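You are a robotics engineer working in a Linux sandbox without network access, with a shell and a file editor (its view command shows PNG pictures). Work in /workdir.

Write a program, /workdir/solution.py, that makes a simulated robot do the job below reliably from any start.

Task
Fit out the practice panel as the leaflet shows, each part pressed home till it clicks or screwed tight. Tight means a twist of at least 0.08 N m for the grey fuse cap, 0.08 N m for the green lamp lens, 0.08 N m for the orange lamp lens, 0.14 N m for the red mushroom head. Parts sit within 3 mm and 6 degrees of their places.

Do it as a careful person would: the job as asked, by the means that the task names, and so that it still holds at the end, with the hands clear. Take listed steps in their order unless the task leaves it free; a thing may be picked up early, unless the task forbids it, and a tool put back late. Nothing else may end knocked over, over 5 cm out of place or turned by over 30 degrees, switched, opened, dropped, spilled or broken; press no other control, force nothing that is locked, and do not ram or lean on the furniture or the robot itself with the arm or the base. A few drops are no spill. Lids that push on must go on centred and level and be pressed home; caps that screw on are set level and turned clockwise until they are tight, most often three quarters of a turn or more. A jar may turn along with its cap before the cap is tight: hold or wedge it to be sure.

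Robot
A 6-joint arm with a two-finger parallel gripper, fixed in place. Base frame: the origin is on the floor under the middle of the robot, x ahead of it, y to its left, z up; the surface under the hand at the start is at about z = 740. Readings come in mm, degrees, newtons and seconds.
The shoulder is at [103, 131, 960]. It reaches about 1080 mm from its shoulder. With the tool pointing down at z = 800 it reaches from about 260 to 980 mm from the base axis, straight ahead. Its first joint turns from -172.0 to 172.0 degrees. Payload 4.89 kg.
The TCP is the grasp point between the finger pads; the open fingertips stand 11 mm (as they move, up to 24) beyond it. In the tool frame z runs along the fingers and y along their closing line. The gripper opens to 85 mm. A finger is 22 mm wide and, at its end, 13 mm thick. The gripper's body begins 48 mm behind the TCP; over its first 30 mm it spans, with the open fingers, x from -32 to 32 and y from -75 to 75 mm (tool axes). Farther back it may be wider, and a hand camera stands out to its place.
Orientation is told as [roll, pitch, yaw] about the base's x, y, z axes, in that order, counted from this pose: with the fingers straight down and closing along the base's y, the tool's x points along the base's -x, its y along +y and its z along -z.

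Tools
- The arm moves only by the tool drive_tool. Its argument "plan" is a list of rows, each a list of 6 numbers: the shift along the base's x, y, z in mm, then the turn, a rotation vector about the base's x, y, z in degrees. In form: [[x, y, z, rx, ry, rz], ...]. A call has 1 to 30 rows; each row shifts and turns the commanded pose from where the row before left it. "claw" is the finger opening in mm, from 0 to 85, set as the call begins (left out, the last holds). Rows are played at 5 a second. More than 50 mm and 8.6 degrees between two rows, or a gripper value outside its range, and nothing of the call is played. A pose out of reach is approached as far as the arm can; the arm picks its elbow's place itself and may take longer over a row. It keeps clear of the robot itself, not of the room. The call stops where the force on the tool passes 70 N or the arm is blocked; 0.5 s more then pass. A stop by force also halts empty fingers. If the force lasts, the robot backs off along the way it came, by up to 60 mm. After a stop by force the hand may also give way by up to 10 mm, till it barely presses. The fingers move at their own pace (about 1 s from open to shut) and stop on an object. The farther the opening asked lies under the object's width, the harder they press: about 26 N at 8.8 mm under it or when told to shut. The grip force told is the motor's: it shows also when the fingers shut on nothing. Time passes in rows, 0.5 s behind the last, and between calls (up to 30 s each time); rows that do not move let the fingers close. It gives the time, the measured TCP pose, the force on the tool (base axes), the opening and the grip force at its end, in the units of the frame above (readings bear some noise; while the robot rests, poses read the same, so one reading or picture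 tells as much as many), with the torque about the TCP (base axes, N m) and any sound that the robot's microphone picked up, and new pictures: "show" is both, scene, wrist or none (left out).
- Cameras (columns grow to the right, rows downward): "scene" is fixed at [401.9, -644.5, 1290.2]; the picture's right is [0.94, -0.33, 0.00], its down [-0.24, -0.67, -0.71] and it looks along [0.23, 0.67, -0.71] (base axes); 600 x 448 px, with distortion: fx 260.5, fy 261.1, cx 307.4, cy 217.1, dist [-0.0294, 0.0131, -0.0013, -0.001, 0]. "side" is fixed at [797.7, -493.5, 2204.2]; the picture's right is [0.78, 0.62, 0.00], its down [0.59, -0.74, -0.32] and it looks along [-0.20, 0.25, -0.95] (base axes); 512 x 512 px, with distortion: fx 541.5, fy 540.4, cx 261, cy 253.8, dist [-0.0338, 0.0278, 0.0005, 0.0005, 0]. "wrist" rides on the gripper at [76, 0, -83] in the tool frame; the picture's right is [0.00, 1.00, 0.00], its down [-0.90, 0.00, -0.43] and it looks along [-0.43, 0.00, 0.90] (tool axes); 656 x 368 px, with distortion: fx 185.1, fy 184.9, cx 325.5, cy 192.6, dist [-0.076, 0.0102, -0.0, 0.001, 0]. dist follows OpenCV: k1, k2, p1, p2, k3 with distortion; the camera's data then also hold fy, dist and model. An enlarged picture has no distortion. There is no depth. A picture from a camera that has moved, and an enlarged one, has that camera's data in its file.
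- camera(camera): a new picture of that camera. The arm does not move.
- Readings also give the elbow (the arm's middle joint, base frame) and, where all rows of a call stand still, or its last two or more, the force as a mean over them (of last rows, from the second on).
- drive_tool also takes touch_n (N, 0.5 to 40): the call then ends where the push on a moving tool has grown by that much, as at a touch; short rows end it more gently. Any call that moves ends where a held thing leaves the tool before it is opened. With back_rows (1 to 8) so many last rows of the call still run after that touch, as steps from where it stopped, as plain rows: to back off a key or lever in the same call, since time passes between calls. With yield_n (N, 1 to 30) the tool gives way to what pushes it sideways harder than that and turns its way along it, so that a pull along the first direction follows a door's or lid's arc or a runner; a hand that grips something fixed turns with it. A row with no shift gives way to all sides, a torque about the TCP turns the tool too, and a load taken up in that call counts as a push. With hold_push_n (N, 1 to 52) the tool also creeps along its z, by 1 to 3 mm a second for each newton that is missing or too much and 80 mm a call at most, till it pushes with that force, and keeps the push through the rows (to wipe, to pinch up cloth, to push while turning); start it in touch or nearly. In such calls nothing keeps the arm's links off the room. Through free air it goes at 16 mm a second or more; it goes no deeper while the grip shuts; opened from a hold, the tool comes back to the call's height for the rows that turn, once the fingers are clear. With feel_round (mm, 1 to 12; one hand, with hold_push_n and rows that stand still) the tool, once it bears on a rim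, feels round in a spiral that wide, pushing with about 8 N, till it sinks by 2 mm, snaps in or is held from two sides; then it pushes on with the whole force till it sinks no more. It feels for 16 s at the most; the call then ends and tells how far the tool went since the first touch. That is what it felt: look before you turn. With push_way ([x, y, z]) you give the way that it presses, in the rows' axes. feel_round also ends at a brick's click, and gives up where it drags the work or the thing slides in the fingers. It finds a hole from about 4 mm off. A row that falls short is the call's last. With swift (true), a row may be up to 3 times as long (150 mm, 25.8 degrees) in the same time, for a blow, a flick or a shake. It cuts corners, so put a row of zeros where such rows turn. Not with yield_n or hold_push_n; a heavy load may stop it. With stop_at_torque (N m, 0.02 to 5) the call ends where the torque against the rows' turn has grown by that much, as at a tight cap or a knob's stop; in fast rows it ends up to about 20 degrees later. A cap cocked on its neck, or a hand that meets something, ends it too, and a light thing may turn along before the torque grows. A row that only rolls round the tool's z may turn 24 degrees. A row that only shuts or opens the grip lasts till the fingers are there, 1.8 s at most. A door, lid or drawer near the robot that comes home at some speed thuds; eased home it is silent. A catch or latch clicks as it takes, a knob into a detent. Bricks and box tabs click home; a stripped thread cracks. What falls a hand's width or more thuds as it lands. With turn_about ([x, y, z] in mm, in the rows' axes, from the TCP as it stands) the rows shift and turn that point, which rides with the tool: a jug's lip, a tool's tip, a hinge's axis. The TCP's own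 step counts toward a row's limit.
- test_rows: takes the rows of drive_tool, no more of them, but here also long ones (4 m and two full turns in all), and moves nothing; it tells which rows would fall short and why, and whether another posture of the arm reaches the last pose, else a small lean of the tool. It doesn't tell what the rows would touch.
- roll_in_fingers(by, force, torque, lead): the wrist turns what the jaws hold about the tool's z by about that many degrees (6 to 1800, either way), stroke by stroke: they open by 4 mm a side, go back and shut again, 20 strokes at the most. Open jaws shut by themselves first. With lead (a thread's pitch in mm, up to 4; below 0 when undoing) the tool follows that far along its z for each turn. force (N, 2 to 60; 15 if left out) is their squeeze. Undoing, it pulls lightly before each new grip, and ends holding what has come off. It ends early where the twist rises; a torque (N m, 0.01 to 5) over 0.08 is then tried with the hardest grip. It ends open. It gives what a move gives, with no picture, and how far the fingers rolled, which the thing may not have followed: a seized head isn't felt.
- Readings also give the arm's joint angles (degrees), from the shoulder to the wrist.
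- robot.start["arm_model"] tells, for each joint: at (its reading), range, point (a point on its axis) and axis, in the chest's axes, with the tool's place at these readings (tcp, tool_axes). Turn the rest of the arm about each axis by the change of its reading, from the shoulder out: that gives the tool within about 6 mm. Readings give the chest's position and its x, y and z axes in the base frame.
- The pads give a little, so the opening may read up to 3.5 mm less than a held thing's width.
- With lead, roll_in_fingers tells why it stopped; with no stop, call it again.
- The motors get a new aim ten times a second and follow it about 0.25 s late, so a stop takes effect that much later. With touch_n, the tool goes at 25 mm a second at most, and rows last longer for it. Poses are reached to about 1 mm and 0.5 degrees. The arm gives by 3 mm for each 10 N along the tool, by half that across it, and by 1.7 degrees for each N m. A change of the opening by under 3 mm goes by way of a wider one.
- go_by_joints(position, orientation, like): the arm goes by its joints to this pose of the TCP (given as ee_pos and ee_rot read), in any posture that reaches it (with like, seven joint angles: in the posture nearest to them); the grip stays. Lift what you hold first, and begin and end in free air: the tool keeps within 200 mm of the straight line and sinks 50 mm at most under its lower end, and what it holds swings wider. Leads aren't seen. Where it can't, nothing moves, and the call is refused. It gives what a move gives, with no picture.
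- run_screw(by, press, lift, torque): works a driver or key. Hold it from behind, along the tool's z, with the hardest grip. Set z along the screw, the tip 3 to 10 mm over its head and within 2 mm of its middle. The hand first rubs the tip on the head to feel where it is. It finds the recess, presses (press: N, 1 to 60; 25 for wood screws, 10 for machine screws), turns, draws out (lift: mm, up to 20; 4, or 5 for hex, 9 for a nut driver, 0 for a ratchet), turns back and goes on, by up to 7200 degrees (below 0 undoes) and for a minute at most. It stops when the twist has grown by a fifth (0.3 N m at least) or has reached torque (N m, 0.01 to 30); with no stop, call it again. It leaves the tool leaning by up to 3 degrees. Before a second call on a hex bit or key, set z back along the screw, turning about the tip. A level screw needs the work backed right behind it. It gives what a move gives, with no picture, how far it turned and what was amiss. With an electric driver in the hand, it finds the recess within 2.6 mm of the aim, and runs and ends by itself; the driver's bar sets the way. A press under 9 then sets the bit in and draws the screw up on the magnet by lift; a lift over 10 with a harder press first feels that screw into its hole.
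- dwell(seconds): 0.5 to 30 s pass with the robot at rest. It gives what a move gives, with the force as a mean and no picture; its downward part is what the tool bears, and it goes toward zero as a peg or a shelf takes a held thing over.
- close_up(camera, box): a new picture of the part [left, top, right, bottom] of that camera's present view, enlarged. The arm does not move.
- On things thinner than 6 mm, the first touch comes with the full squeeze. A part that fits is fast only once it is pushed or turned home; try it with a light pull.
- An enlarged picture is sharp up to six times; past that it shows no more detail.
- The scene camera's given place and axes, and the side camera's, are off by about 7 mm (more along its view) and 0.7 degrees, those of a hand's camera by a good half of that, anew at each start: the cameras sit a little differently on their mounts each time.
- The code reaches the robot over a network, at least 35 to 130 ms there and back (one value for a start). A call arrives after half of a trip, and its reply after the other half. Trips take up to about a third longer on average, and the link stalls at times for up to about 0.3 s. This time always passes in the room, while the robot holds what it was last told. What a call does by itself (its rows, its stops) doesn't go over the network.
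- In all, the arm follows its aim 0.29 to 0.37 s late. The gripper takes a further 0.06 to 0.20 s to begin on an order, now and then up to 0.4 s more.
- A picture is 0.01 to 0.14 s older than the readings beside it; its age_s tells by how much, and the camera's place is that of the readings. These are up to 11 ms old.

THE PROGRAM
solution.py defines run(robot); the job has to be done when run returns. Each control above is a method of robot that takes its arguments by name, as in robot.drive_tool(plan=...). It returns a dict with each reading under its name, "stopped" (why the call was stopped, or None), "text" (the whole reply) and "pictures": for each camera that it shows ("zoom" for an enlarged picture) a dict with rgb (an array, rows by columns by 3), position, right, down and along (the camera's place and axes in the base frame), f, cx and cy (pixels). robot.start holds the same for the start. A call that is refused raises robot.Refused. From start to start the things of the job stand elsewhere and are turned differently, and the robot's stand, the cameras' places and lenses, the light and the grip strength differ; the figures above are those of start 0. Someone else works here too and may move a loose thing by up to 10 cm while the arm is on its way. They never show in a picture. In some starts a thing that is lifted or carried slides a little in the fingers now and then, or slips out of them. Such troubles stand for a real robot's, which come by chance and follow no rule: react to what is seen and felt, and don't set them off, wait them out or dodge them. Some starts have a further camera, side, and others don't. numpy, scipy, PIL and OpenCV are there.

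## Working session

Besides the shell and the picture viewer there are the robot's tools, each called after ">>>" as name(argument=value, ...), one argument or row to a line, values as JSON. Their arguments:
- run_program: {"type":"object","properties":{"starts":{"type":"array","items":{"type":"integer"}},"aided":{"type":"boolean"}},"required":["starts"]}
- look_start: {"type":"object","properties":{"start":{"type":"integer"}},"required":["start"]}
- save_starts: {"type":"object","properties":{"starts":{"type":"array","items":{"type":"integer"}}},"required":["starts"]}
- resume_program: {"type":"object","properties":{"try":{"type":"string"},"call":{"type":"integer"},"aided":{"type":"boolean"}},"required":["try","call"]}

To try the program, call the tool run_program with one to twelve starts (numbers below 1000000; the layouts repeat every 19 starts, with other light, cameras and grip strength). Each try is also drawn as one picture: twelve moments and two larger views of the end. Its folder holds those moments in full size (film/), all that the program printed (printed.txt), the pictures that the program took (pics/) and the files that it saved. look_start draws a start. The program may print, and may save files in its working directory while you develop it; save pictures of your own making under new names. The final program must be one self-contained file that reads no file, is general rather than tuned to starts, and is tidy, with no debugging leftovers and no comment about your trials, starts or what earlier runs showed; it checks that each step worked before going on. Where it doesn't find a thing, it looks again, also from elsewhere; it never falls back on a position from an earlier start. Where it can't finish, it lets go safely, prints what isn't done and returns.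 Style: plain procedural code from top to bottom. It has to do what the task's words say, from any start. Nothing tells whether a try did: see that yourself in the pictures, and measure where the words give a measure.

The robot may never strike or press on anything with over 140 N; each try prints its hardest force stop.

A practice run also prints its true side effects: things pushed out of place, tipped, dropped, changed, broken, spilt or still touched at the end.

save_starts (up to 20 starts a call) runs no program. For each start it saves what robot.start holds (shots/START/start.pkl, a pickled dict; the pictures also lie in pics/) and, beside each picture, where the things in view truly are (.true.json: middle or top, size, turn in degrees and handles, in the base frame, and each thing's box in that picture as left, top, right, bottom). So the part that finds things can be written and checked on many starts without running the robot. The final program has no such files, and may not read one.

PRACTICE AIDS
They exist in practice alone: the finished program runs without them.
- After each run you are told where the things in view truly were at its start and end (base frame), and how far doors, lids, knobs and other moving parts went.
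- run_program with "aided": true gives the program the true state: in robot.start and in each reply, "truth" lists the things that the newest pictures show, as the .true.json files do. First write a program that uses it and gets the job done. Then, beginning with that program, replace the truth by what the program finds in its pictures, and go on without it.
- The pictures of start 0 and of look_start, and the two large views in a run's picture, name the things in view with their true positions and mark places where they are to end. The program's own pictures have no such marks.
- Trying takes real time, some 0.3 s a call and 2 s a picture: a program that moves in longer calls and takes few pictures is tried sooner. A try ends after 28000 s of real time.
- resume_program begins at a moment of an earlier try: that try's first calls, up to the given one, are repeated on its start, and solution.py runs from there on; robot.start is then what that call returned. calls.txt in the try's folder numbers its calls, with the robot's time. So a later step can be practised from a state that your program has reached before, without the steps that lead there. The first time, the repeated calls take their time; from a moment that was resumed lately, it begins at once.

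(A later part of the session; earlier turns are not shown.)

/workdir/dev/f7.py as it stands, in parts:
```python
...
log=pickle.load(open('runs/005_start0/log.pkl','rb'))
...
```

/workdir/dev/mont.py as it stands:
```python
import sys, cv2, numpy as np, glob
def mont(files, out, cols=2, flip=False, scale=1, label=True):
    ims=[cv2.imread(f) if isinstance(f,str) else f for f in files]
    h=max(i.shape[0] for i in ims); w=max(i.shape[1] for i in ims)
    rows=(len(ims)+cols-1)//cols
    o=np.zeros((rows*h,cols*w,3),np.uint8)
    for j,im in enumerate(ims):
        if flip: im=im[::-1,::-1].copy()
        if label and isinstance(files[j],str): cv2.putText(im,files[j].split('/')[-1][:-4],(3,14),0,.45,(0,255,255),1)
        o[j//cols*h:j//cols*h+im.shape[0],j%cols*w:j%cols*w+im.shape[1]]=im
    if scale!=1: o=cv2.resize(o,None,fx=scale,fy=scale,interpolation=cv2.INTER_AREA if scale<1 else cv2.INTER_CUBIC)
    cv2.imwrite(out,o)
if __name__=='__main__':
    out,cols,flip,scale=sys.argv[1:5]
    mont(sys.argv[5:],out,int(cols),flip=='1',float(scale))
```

View /workdir/start0/pics/000_scene.png

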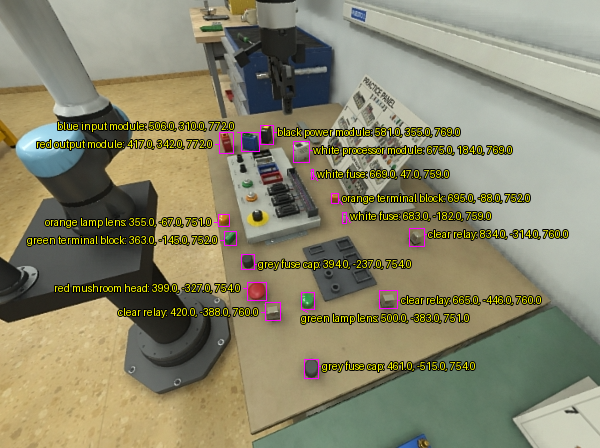

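View /workdir/start0/pics/000_wrist.png

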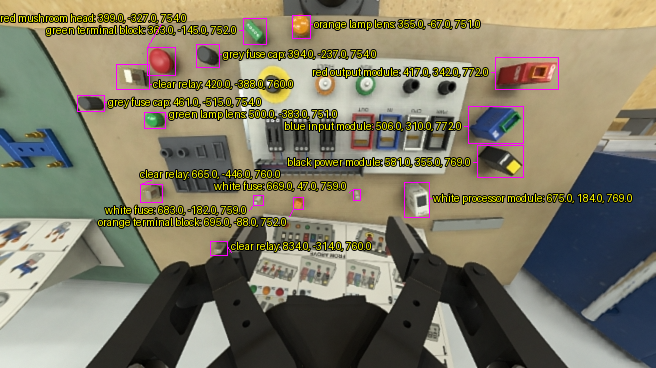

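View /workdir/pics/leaf.png

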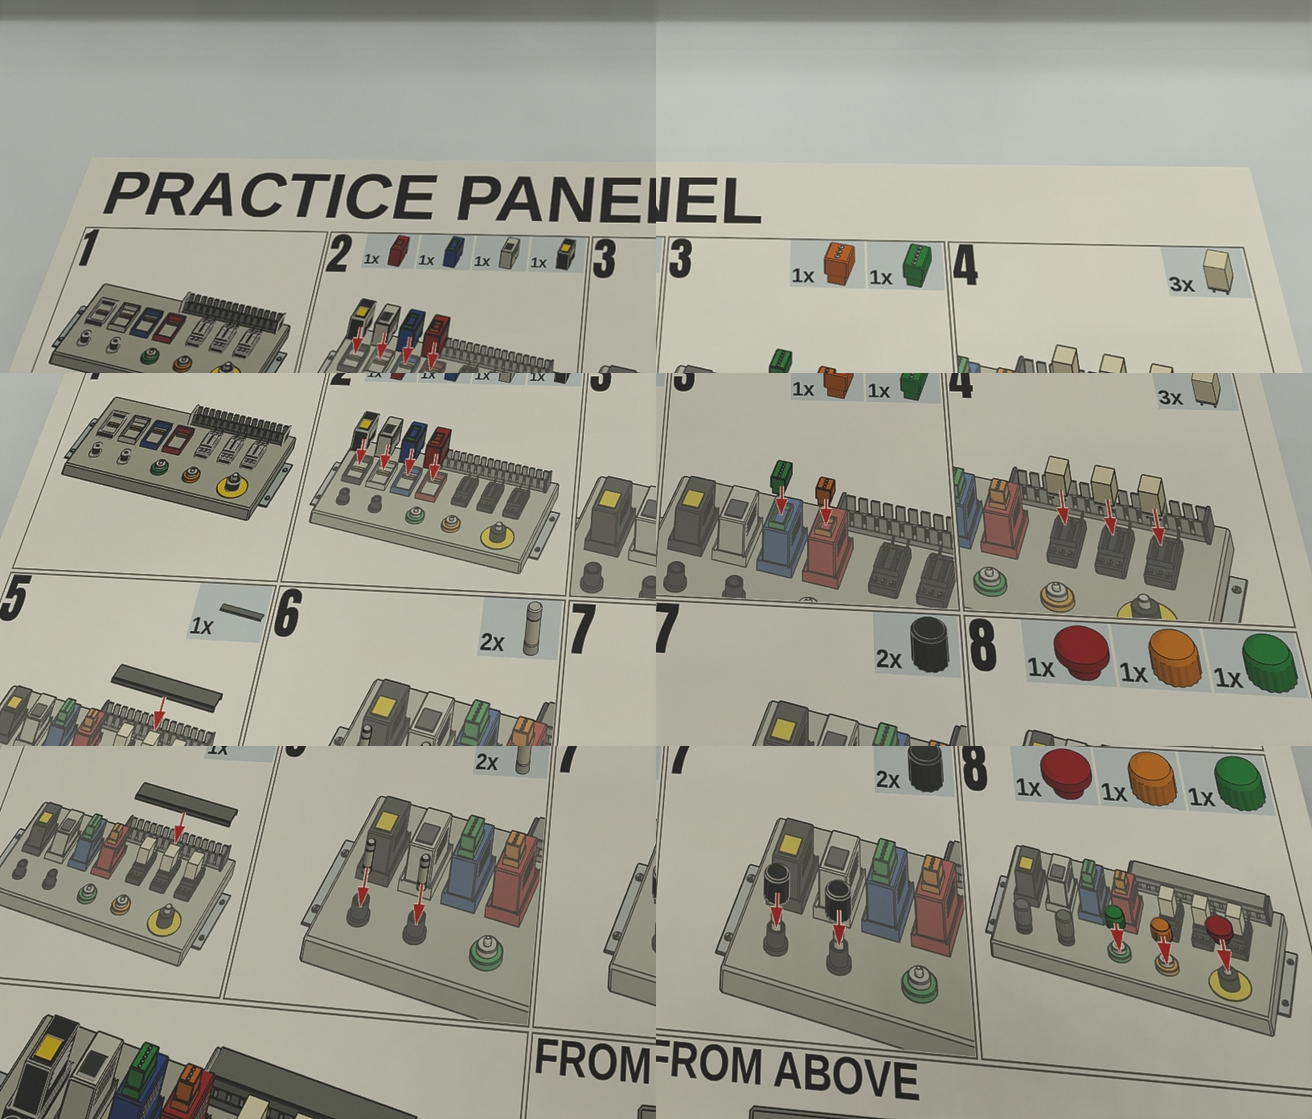

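View /workdir/pics/m_wrist_0.png

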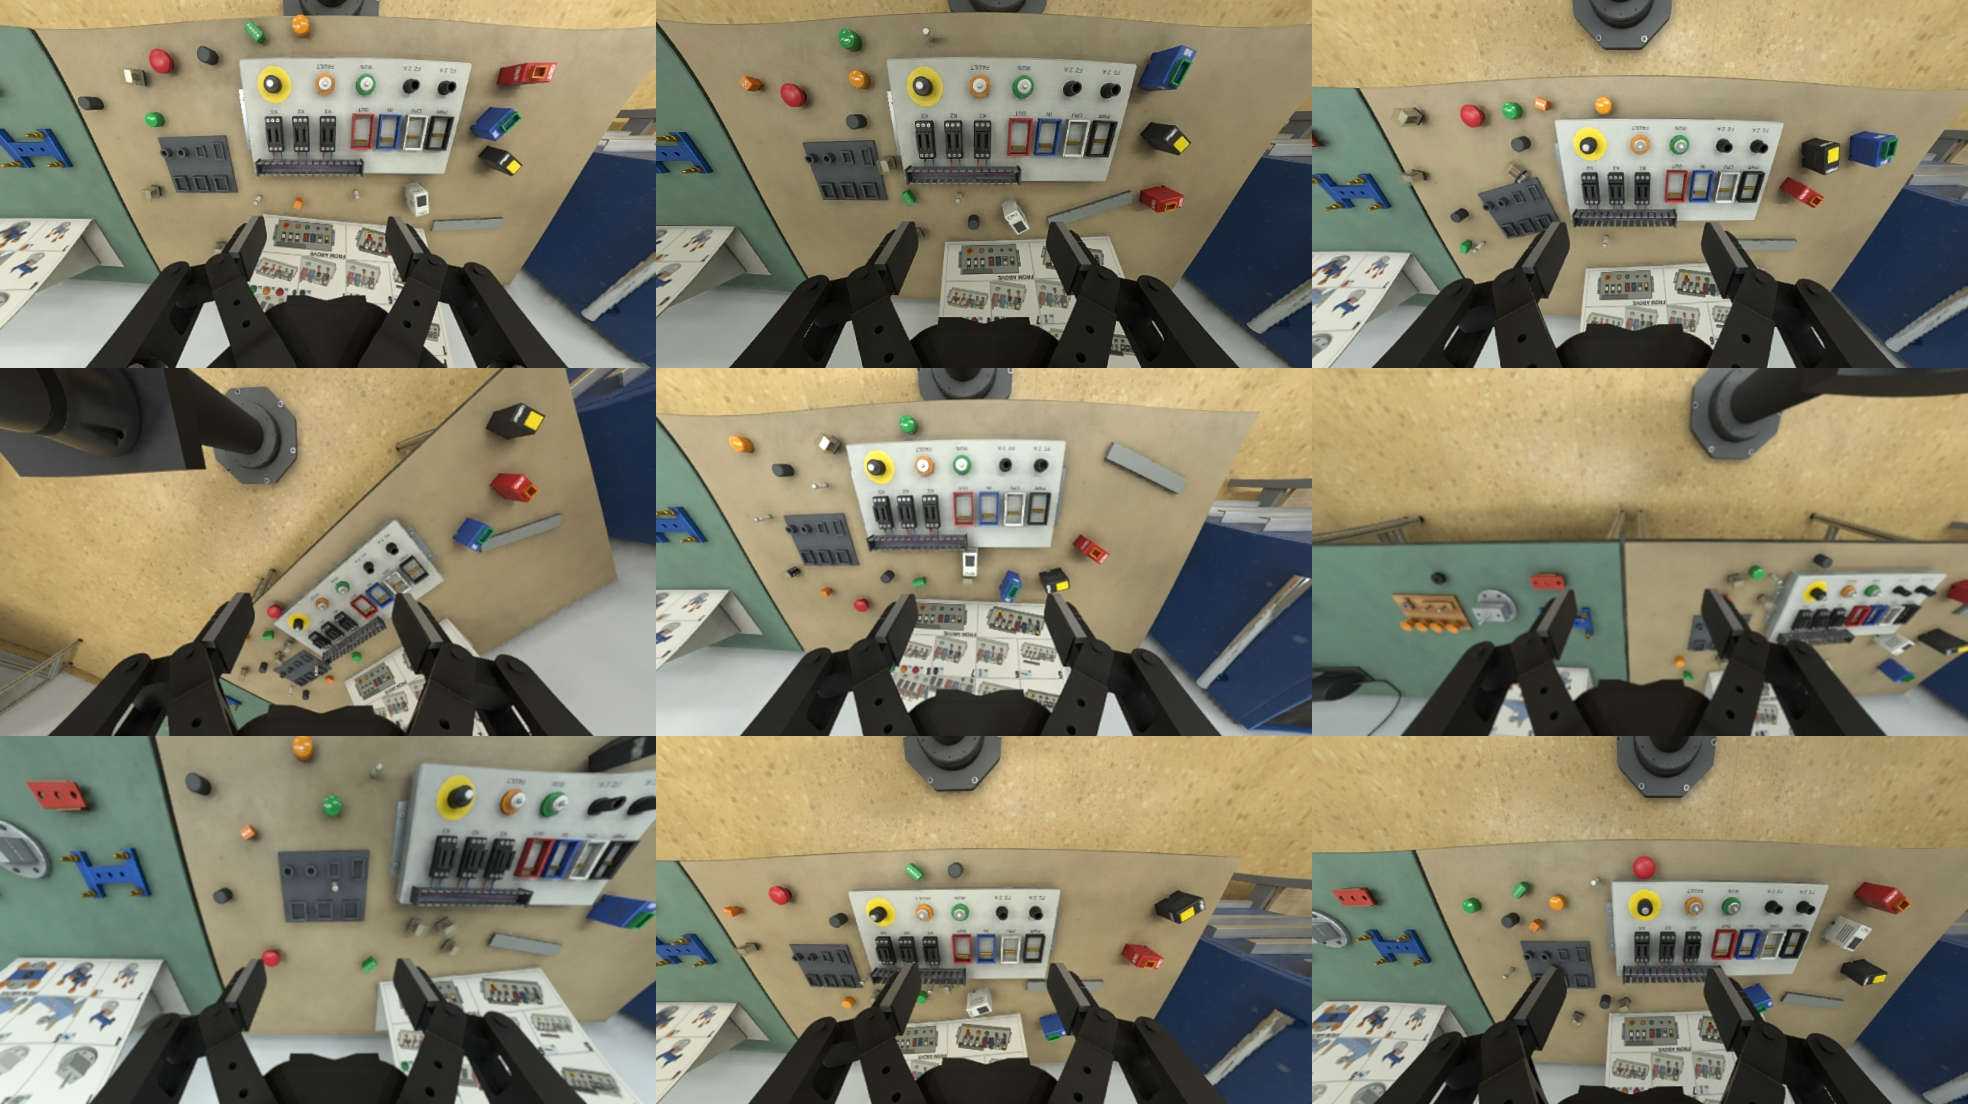

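View /workdir/pics/m_wrist_9.png

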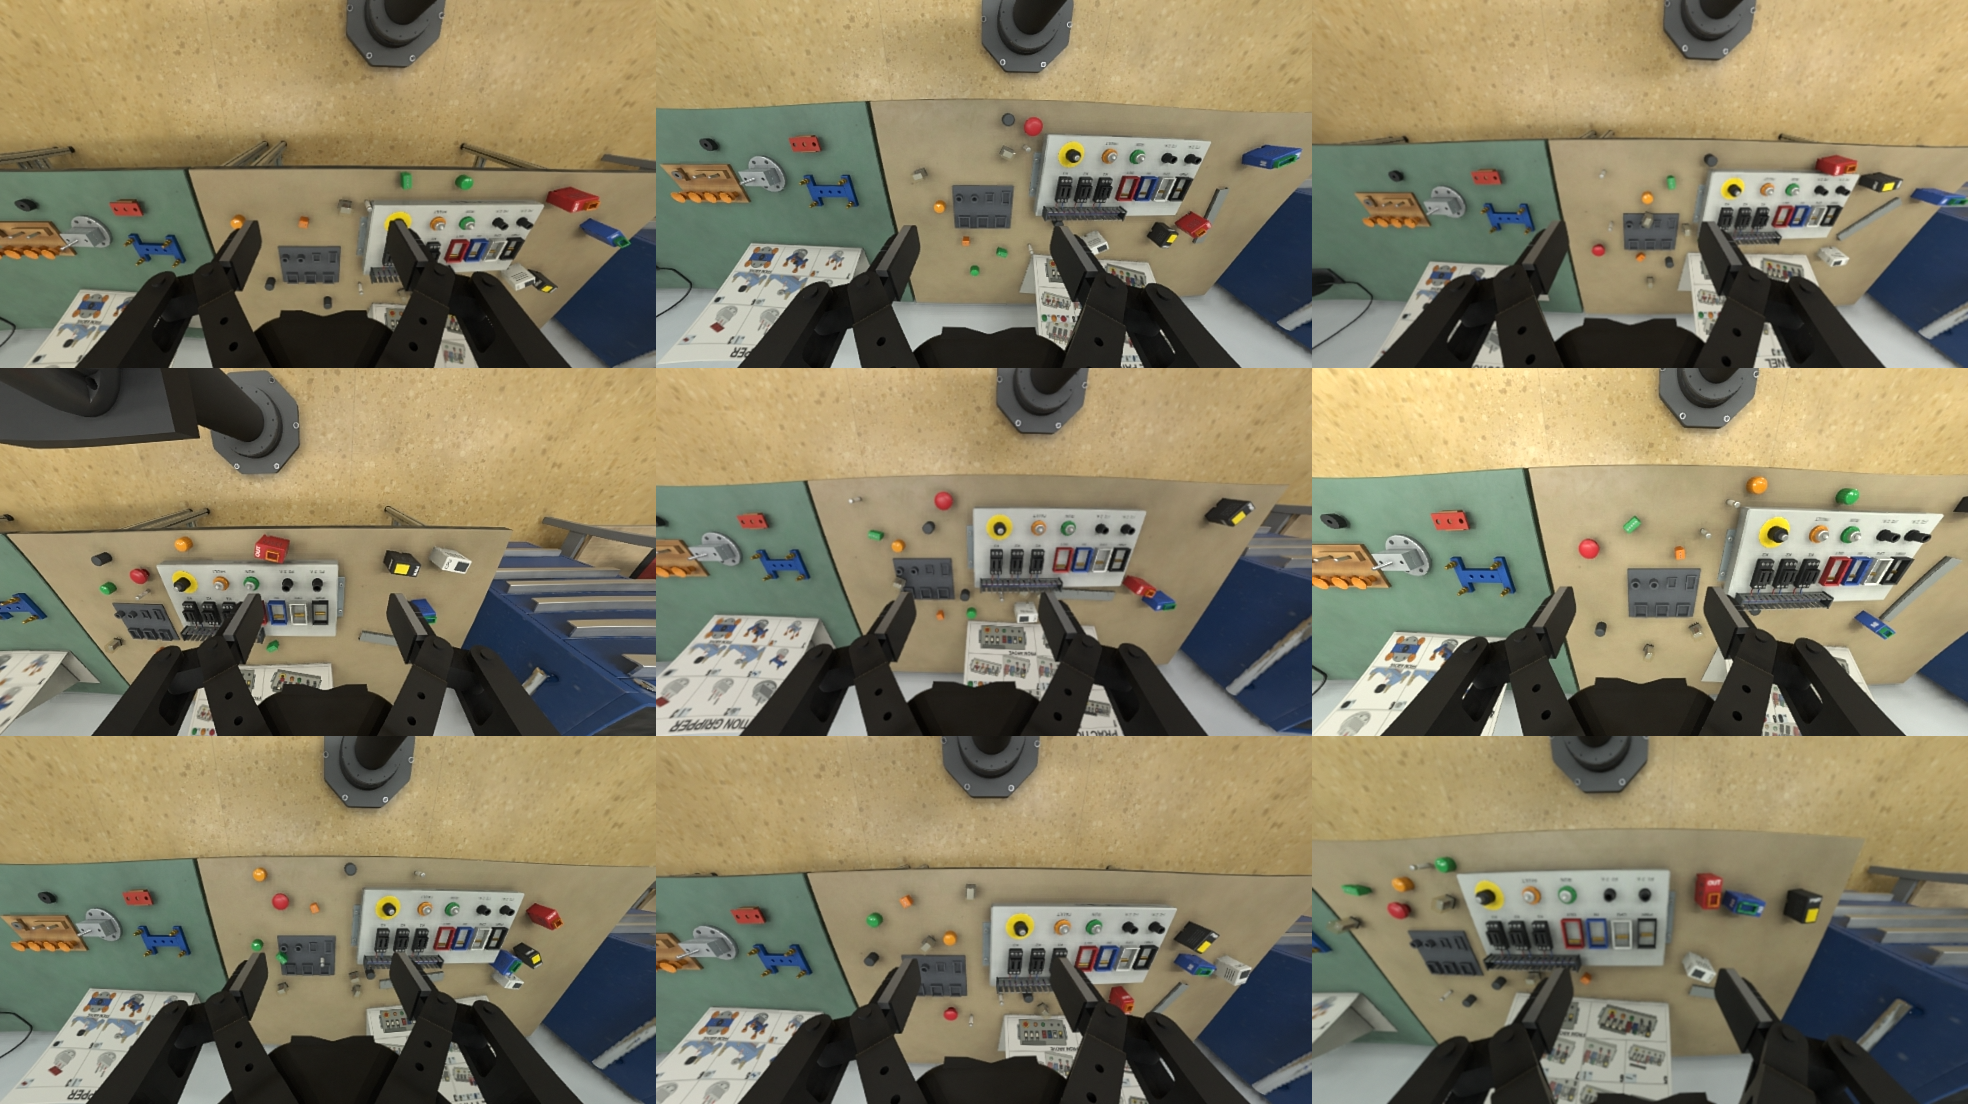

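```bash
cd /workdir; cat dev/dimfit.py | head -80; python3 - <<'E'
import pickle,json
s=pickle.load(open('shots/0/start.pkl','rb'))
print(s.keys()); print(s['arm_model']); print(s['text'])
for k,v in s['pictures'].items(): print(k,{a:(b if a!='rgb' else b.shape) for a,b in v.items()})
for i in range(19):
    s=pickle.load(open(f'shots/{i}/start.pkl','rb'))
    print(i,s['ee_pos'],s['ee_rot'],s['joint angles'],s['chest position'],list(s['pictures']))
print(json.load(open('shots/0/pics/000_scene.true.json'))['things'][:2])
E
```

```text
from vis import *
from scipy.optimize import least_squares
def dimfit(spec, D, free, groups, fix, fitcam=False, reaches=(8,5,3,2,2), step=1.5, dofs=(0,1,5), verbose=True):
    """groups: list of [T, pics]"""
    D=dict(D); fix=np.array(fix,float); nf=len(free); nd=len(dofs)
    for reach in reaches:
        m=model(spec(D),step); obs=[]
        for g,(T,pics) in enumerate(groups):
            for p in pics:
                v=mkview(p,fix); k,uv,n,d,w=measure(m,T,v,reach)
                obs.append((g,v,m['idx'][k],uv+n*d[:,None],n,np.sqrt(w)))
        def unpack(x):
            DD=dict(D); 
            for i,f in enumerate(free): DD[f]=D[f]+x[i]
            Ts=[]
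            for g,(T,_) in enumerate(groups):
                e=np.zeros(6); e[list(dofs)]=x[nf+6+nd*g:nf+6+nd*g+nd]
                Ts.append(pose(T[:3,3]+e[:3],nudge(e)[:3,:3]@T[:3,:3]))
            return DD,fix+x[nf:nf+6]*fitcam,Ts
        def res(x):
            DD,fx,Ts=unpack(x); V=np.vstack([b[1] for b in spec(DD)]); r=[]
            for g,v,idx,uv,n,w in obs:
                P=V[idx[:,0].astype(int)]*(1-idx[:,2:3])+V[idx[:,1].astype(int)]*idx[:,2:3]
                vv=dict(v,T=v['told']@nudge(fx))
                r.append(((pixel(vv,apply(Ts[g],P))-uv)*n).sum(1)*w)
            return np.r_[np.concatenate(r),x*.3]
        s=least_squares(res,np.zeros(nf+6+nd*len(groups)),loss='cauchy',f_scale=reach/5,diff_step=None,max_nfev=12)
        D,fix,Ts=unpack(s.x)
        for g,T in zip(groups,Ts): g[0]=T
        if verbose: print(reach,'med',np.median(abs(s.fun[s.fun!=0])).round(3),'cam',fix.round(3))
    print({k:round(float(D[k]),2) for k in free})
    for T,_ in groups: print(T[:3,3].round(2),np.degrees(np.arctan2(T[1,0],T[0,0])).round(2))
    return D,fix
dict_keys(['stopped', 'text', 't', 'ee_pos', 'ee_rot', 'force', 'ft_torque', 'gripper_width', 'finger_force', 'joint angles', 'elbow', 'chest position', 'chest axes', 'pictures', 'arm_model'])
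{'at': [-18.24, 0.43, 0.0, 104.3, 104.72, 90.0, -18.23], 'range': [[-170.0, 170.0], [-95.0, 112.0], [0.0, 0.0], [2.0, 164.0], [-66.0, 273.0], [-170.0, 170.0], [-175.0, 175.0]], 'point': [[60.0, 0.0, 0.0], [103.2, 131.1, 0.0], [103.2, 131.1, 0.0], [65.2, 5.6, 425.0], [425.3, -113.0, 325.3], [465.1, 7.6, 325.3], [560.0, -23.7, 225.3]], 'axis': [[0.0, 0.0, 1.0], [0.313, 0.9498, 0.0], [0.0, 0.0, 0.0], [0.313, 0.9498, 0.0], [-0.313, -0.9498, 0.0], [-0.9498, 0.313, 0.0001], [-0.0001, 0.0, -1.0]], 'slides': [False, False, False, False, False, False, False], 'tcp': [560.0, -23.7, 83.3], 'tool_axes': [[-1.0, 0.0002, 0.0001], [0.0002, 1.0, 0.0], [-0.0001, 0.0, -1.0]]}
t: 0.0
ee_pos: [560.1, -23.8, 1043.4]
ee_rot: [0.0, 0.0, 0.0]
force: [-0.1, 0.3, 0.2]
ft_torque: [-0.01, 0.02, 0.01]
gripper_width: 85.3
finger_force: 0.1
joint angles: [-18.2, 0.4, 0.0, 104.3, 104.7, 90.0, -18.2]
elbow: [65.2, 4.2, 1384.6]
chest position: [0.0, -0.2, 959.9]
chest axes: [[1.0, 0.0, 0.0], [0.0, 1.0, 0.0], [0.0, 0.0, 1.0]]
scene {'position': array([ 401.9, -644.5, 1290.2]), 'right': array([ 0.9431, -0.3326,  0.    ]), 'down': array([-0.2356, -0.6682, -0.7057]), 'along': array([ 0.2347,  0.6655, -0.7085]), 'f': 260.5, 'cx': 307.4, 'cy': 217.1, 'fy': 261.1, 'dist': array([-0.0294,  0.0131, -0.0013, -0.001 ,  0.    ]), 'model': 'radial', 'age_s': 0.054, 'rgb': (448, 600, 3)}
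wrist {'position': array([ 482.9,  -24. , 1126.2]), 'right': array([5.0e-04, 1.0e+00, 1.1e-03]), 'down': array([ 9.025e-01, -9.000e-04,  4.306e-01]), 'along': array([ 4.306e-01,  7.000e-04, -9.025e-01]), 'f': 185.1, 'cx': 325.5, 'cy': 192.6, 'fy': 184.9, 'dist': array([-0.076 ,  0.0102, -0.    ,  0.001 ,  0.    ]), 'model': 'radial', 'age_s': 0.045, 'rgb': (368, 656, 3)}
side {'position': array([ 797.7, -493.5, 2204.2]), 'right': array([0.7817, 0.6237, 0.    ]), 'down': array([ 0.5902, -0.7398, -0.3231]), 'along': array([-0.2015,  0.2525, -0.9464]), 'f': 541.5, 'cx': 261.0, 'cy': 253.8, 'fy': 540.4, 'dist': array([-0.0338,  0.0278,  0.0005,  0.0005,  0.    ]), 'model': 'radial', 'age_s': 0.07, 'rgb': (512, 512, 3)}
0 [560.1, -23.8, 1043.4] [0.0, 0.0, 0.0] [-18.2, 0.4, 0.0, 104.3, 104.7, 90.0, -18.2] [0.0, -0.2, 959.9] ['scene', 'wrist', 'side']
1 [601.9, -72.0, 1025.2] [0.0, 0.0, 0.0] [-21.7, 7.4, 0.0, 99.5, 106.9, 90.0, -21.7] [0.1, -0.1, 960.0] ['scene', 'wrist', 'side']
2 [556.4, 68.4, 1023.2] [0.0, 0.0, 0.0] [-7.7, 1.3, 0.0, 106.5, 107.8, 90.0, -7.7] [0.1, -0.1, 959.8] ['scene', 'wrist', 'side']
3 [248.2, 376.3, 1069.3] [0.0, 0.0, 0.0] [44.8, -11.9, 0.0, 111.4, 99.5, 90.0, 44.8] [0.1, 0.1, 960.1] ['scene', 'wrist', 'side']
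4 [540.7, 80.4, 1066.3] [0.0, 0.0, -0.1] [-6.4, -2.1, 0.0, 103.4, 101.2, 90.0, -6.4] [0.1, 0.1, 960.1] ['scene', 'wrist', 'side']
5 [374.9, -492.1, 1022.3] [0.0, 0.0, 0.0] [-70.6, 12.6, 0.0, 93.8, 106.4, 90.0, -70.6] [0.0, 0.2, 959.9] ['scene', 'wrist', 'side']
6 [587.6, -208.0, 1001.5] [0.0, 0.0, 0.0] [-35.1, 11.2, 0.0, 98.7, 109.9, 90.0, -35.1] [0.1, -0.1, 960.0] ['scene', 'wrist', 'side']
7 [554.2, 138.3, 1022.6] [0.0, 0.0, -0.1] [0.5, 3.0, 0.0, 104.8, 107.7, 90.0, 0.6] [0.0, 0.1, 960.0] ['scene', 'wrist', 'side']
8 [516.5, -128.8, 1021.2] [0.0, 0.0, 0.0] [-32.2, -2.4, 0.0, 110.4, 108.1, 90.0, -32.2] [-0.1, -0.0, 960.0] ['scene', 'wrist', 'side']
9 [490.1, -327.1, 1015.4] [0.0, 0.0, 0.0] [-51.6, 7.0, 0.0, 101.5, 108.5, 90.0, -51.6] [0.0, 0.0, 959.9] ['scene', 'wrist', 'side']
10 [474.8, -216.9, 1099.1] [-0.1, 0.0, 0.0] [-44.2, -5.6, 0.0, 101.8, 96.2, 90.1, -44.2] [-0.1, -0.0, 959.9] ['scene', 'wrist', 'side']
11 [532.5, -357.7, 1101.5] [0.0, 0.0, 0.0] [-50.2, 11.7, 0.0, 83.0, 94.8, 90.0, -50.2] [0.2, 0.0, 960.0] ['scene', 'wrist', 'side']
12 [310.0, 357.6, 1026.2] [0.0, 0.0, 0.0] [37.2, -8.2, 0.0, 114.8, 106.7, 90.0, 37.2] [0.0, -0.2, 959.8] ['scene', 'wrist', 'side']
13 [513.8, -311.0, 1096.7] [0.0, 0.0, 0.0] [-48.5, 5.9, 0.0, 90.5, 96.5, 90.0, -48.5] [-0.0, -0.0, 960.1] ['scene', 'wrist', 'side']
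14 [525.9, -319.4, 1009.9] [0.0, 0.0, 0.0] [-48.2, 10.5, 0.0, 98.2, 108.7, 90.0, -48.2] [-0.1, -0.0, 960.0] ['scene', 'wrist', 'side']
15 [480.3, -212.6, 1095.2] [-0.1, 0.0, 0.0] [-43.3, -5.1, 0.0, 101.9, 96.8, 90.1, -43.3] [0.1, 0.1, 960.1] ['scene', 'wrist', 'side']
16 [508.0, -44.7, 1038.4] [0.0, 0.0, 0.0] [-23.0, -6.6, 0.0, 111.6, 105.1, 90.0, -23.0] [0.1, -0.0, 960.0] ['scene', 'wrist', 'side']
17 [530.8, 179.3, 1036.6] [0.0, 0.0, 0.0] [5.5, 1.1, 0.0, 104.6, 105.7, 90.0, 5.5] [0.1, 0.0, 960.0] ['scene', 'wrist', 'side']
18 [550.0, -107.7, 1088.4] [0.0, 0.0, 0.0] [-27.9, -0.6, 0.0, 98.6, 98.0, 90.0, -27.9] [-0.1, -0.1, 960.1] ['scene', 'wrist', 'side']
[{'name': 'white fuse', 'centre': [669.0, 47.0, 759.0], 'size': [10.0, 10.0, 38.0], 'yaw': 164.0, 'tilt': 0, 'foot_top_z': [740.0, 778.0], 'box': [311, 169, 313, 179]}, {'name': 'white fuse', 'centre': [683.0, -182.0, 759.0], 'size': [10.0, 10.0, 38.0], 'yaw': 109.0, 'tilt': 0, 'foot_top_z': [740.0, 778.0], 'box': [342, 212, 346, 223]}]
```

```bash
cd /workdir; python3 - <<'E'
import pickle,sys,cv2,numpy as np
sys.path.insert(0,'dev')
from mont import mont
L=pickle.load(open('runs/005_start0/log.pkl','rb'))
print([t for t,_,_ in L])
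ims=[]
for t,p,_ in L:
    s=str(t)
    if 'terminal' in s or 'relay' in s:
        h,w=p['rgb'].shape[:2]; ims.append(p['rgb'][30:343,w//2-160:w//2+160,::-1].copy())
mont(ims,'pics/a.png',6,True)
E
cat dev/f7.py | head -60; ls runs/009_start0; cat runs/009_start0/calls.txt | head -20
```

```text
['panel', 'panel', 'panel', 'panel', 'panel', 'panel', 'panel', 'panel', 'panel', 'panel', 'panel', 'panel', 'panel', 'panel', 'panel', 'panel', 'white fuse', 'white fuse', 'white fuse', 'black power module', 'black power module', 'black power module', 'white processor module', 'white processor module', 'white processor module', 'blue input module', 'blue input module', 'blue input module', 'red output module', 'red output module', 'red output module', 'green terminal block', 'green terminal block', 'green terminal block', 'orange terminal block', 'orange terminal block', 'orange terminal block', 'clear relay', 'clear relay', 'clear relay', 'clear relay', 'clear relay', 'clear relay', 'clear relay', 'clear relay', 'clear relay', 'grey fuse cap', 'grey fuse cap', 'grey fuse cap', 'green lamp lens', 'green lamp lens', 'green lamp lens', 'orange lamp lens', 'orange lamp lens', 'orange lamp lens', 'red mushroom head', 'red mushroom head', 'red mushroom head', 'cover', 'cover', 'cover', 'tray', 'tray', 'tray']
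import sys; sys.path.insert(0,'dev')
from dimfit import *
from base import rot_of
import pickle
log=pickle.load(open('runs/005_start0/log.pkl','rb'))
o=[]
for t,p,r in log[::3]:
    T=pose(r['ee_pos'],rot_of(r['ee_rot'])); v=mkview(p); X=np.linalg.inv(T)@v['told']
    print(t[:8],r['ee_rot'],X[:3,3].round(2),Rot.from_matrix(X[:3,:3]).as_rotvec(degrees=True).round(2))
A=[];b=[];Rs=[]
for t,p,r in log:
    R=rot_of(r['ee_rot']); A.append(np.c_[R,np.eye(3)]); b.append(p['position']-r['ee_pos']); Rs.append((R,mkview(p)['told'][:3,:3]))
A=np.vstack(A); b=np.concatenate(b); x=np.linalg.lstsq(A,b,rcond=None)[0]; print('fit',x.round(2),(A@x-b).reshape(-1,3).std(0).round(3))
X0=np.c_[[0,1,0],[-.9025,0,-.4306],[-.4306,0,.9025]]
f=lambda v:np.concatenate([Rot.from_matrix((Rot.from_rotvec(v[:3],degrees=True).as_matrix()@R@X0@Rot.from_rotvec(v[3:],degrees=True).as_matrix()).T@C).as_rotvec(degrees=True) for R,C in Rs])
s=least_squares(f,np.zeros(6)); print('fit',s.x.round(3),s.fun.reshape(-1,3).std(0).round(3))
for i in range(19):
    s=pickle.load(open(f'shots/{i}/start.pkl','rb')); p=s['pictures']['wrist']; R=rot_of(s['ee_rot'])
    print('fit',i,(p['position']-s['ee_pos']-R@[76,0,-83]).round(1),Rot.from_matrix((R@X0).T@mkview(p)['told'][:3,:3]).as_rotvec(degrees=True).round(2),p['cx'],p['cy'],p['dist'][:2])
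calls.txt
film
film.png
log.pkl
pics
printed.txt
solution.py
1 1.3 s drive_tool
2 4.6 s drive_tool
3 6.7 s drive_tool
4 7.8 s drive_tool
5 8.6 s drive_tool
6 9.4 s drive_tool
7 10.3 s drive_tool
8 11.3 s drive_tool
9 12.2 s drive_tool
10 13.1 s drive_tool
11 15.1 s drive_tool
12 16.6 s drive_tool
13 20.4 s drive_tool
14 21.7 s drive_tool
15 22.7 s drive_tool
16 23.6 s drive_tool
17 24.4 s drive_tool
18 27.1 s drive_tool
19 28.7 s drive_tool
20 30.0 s drive_tool
```

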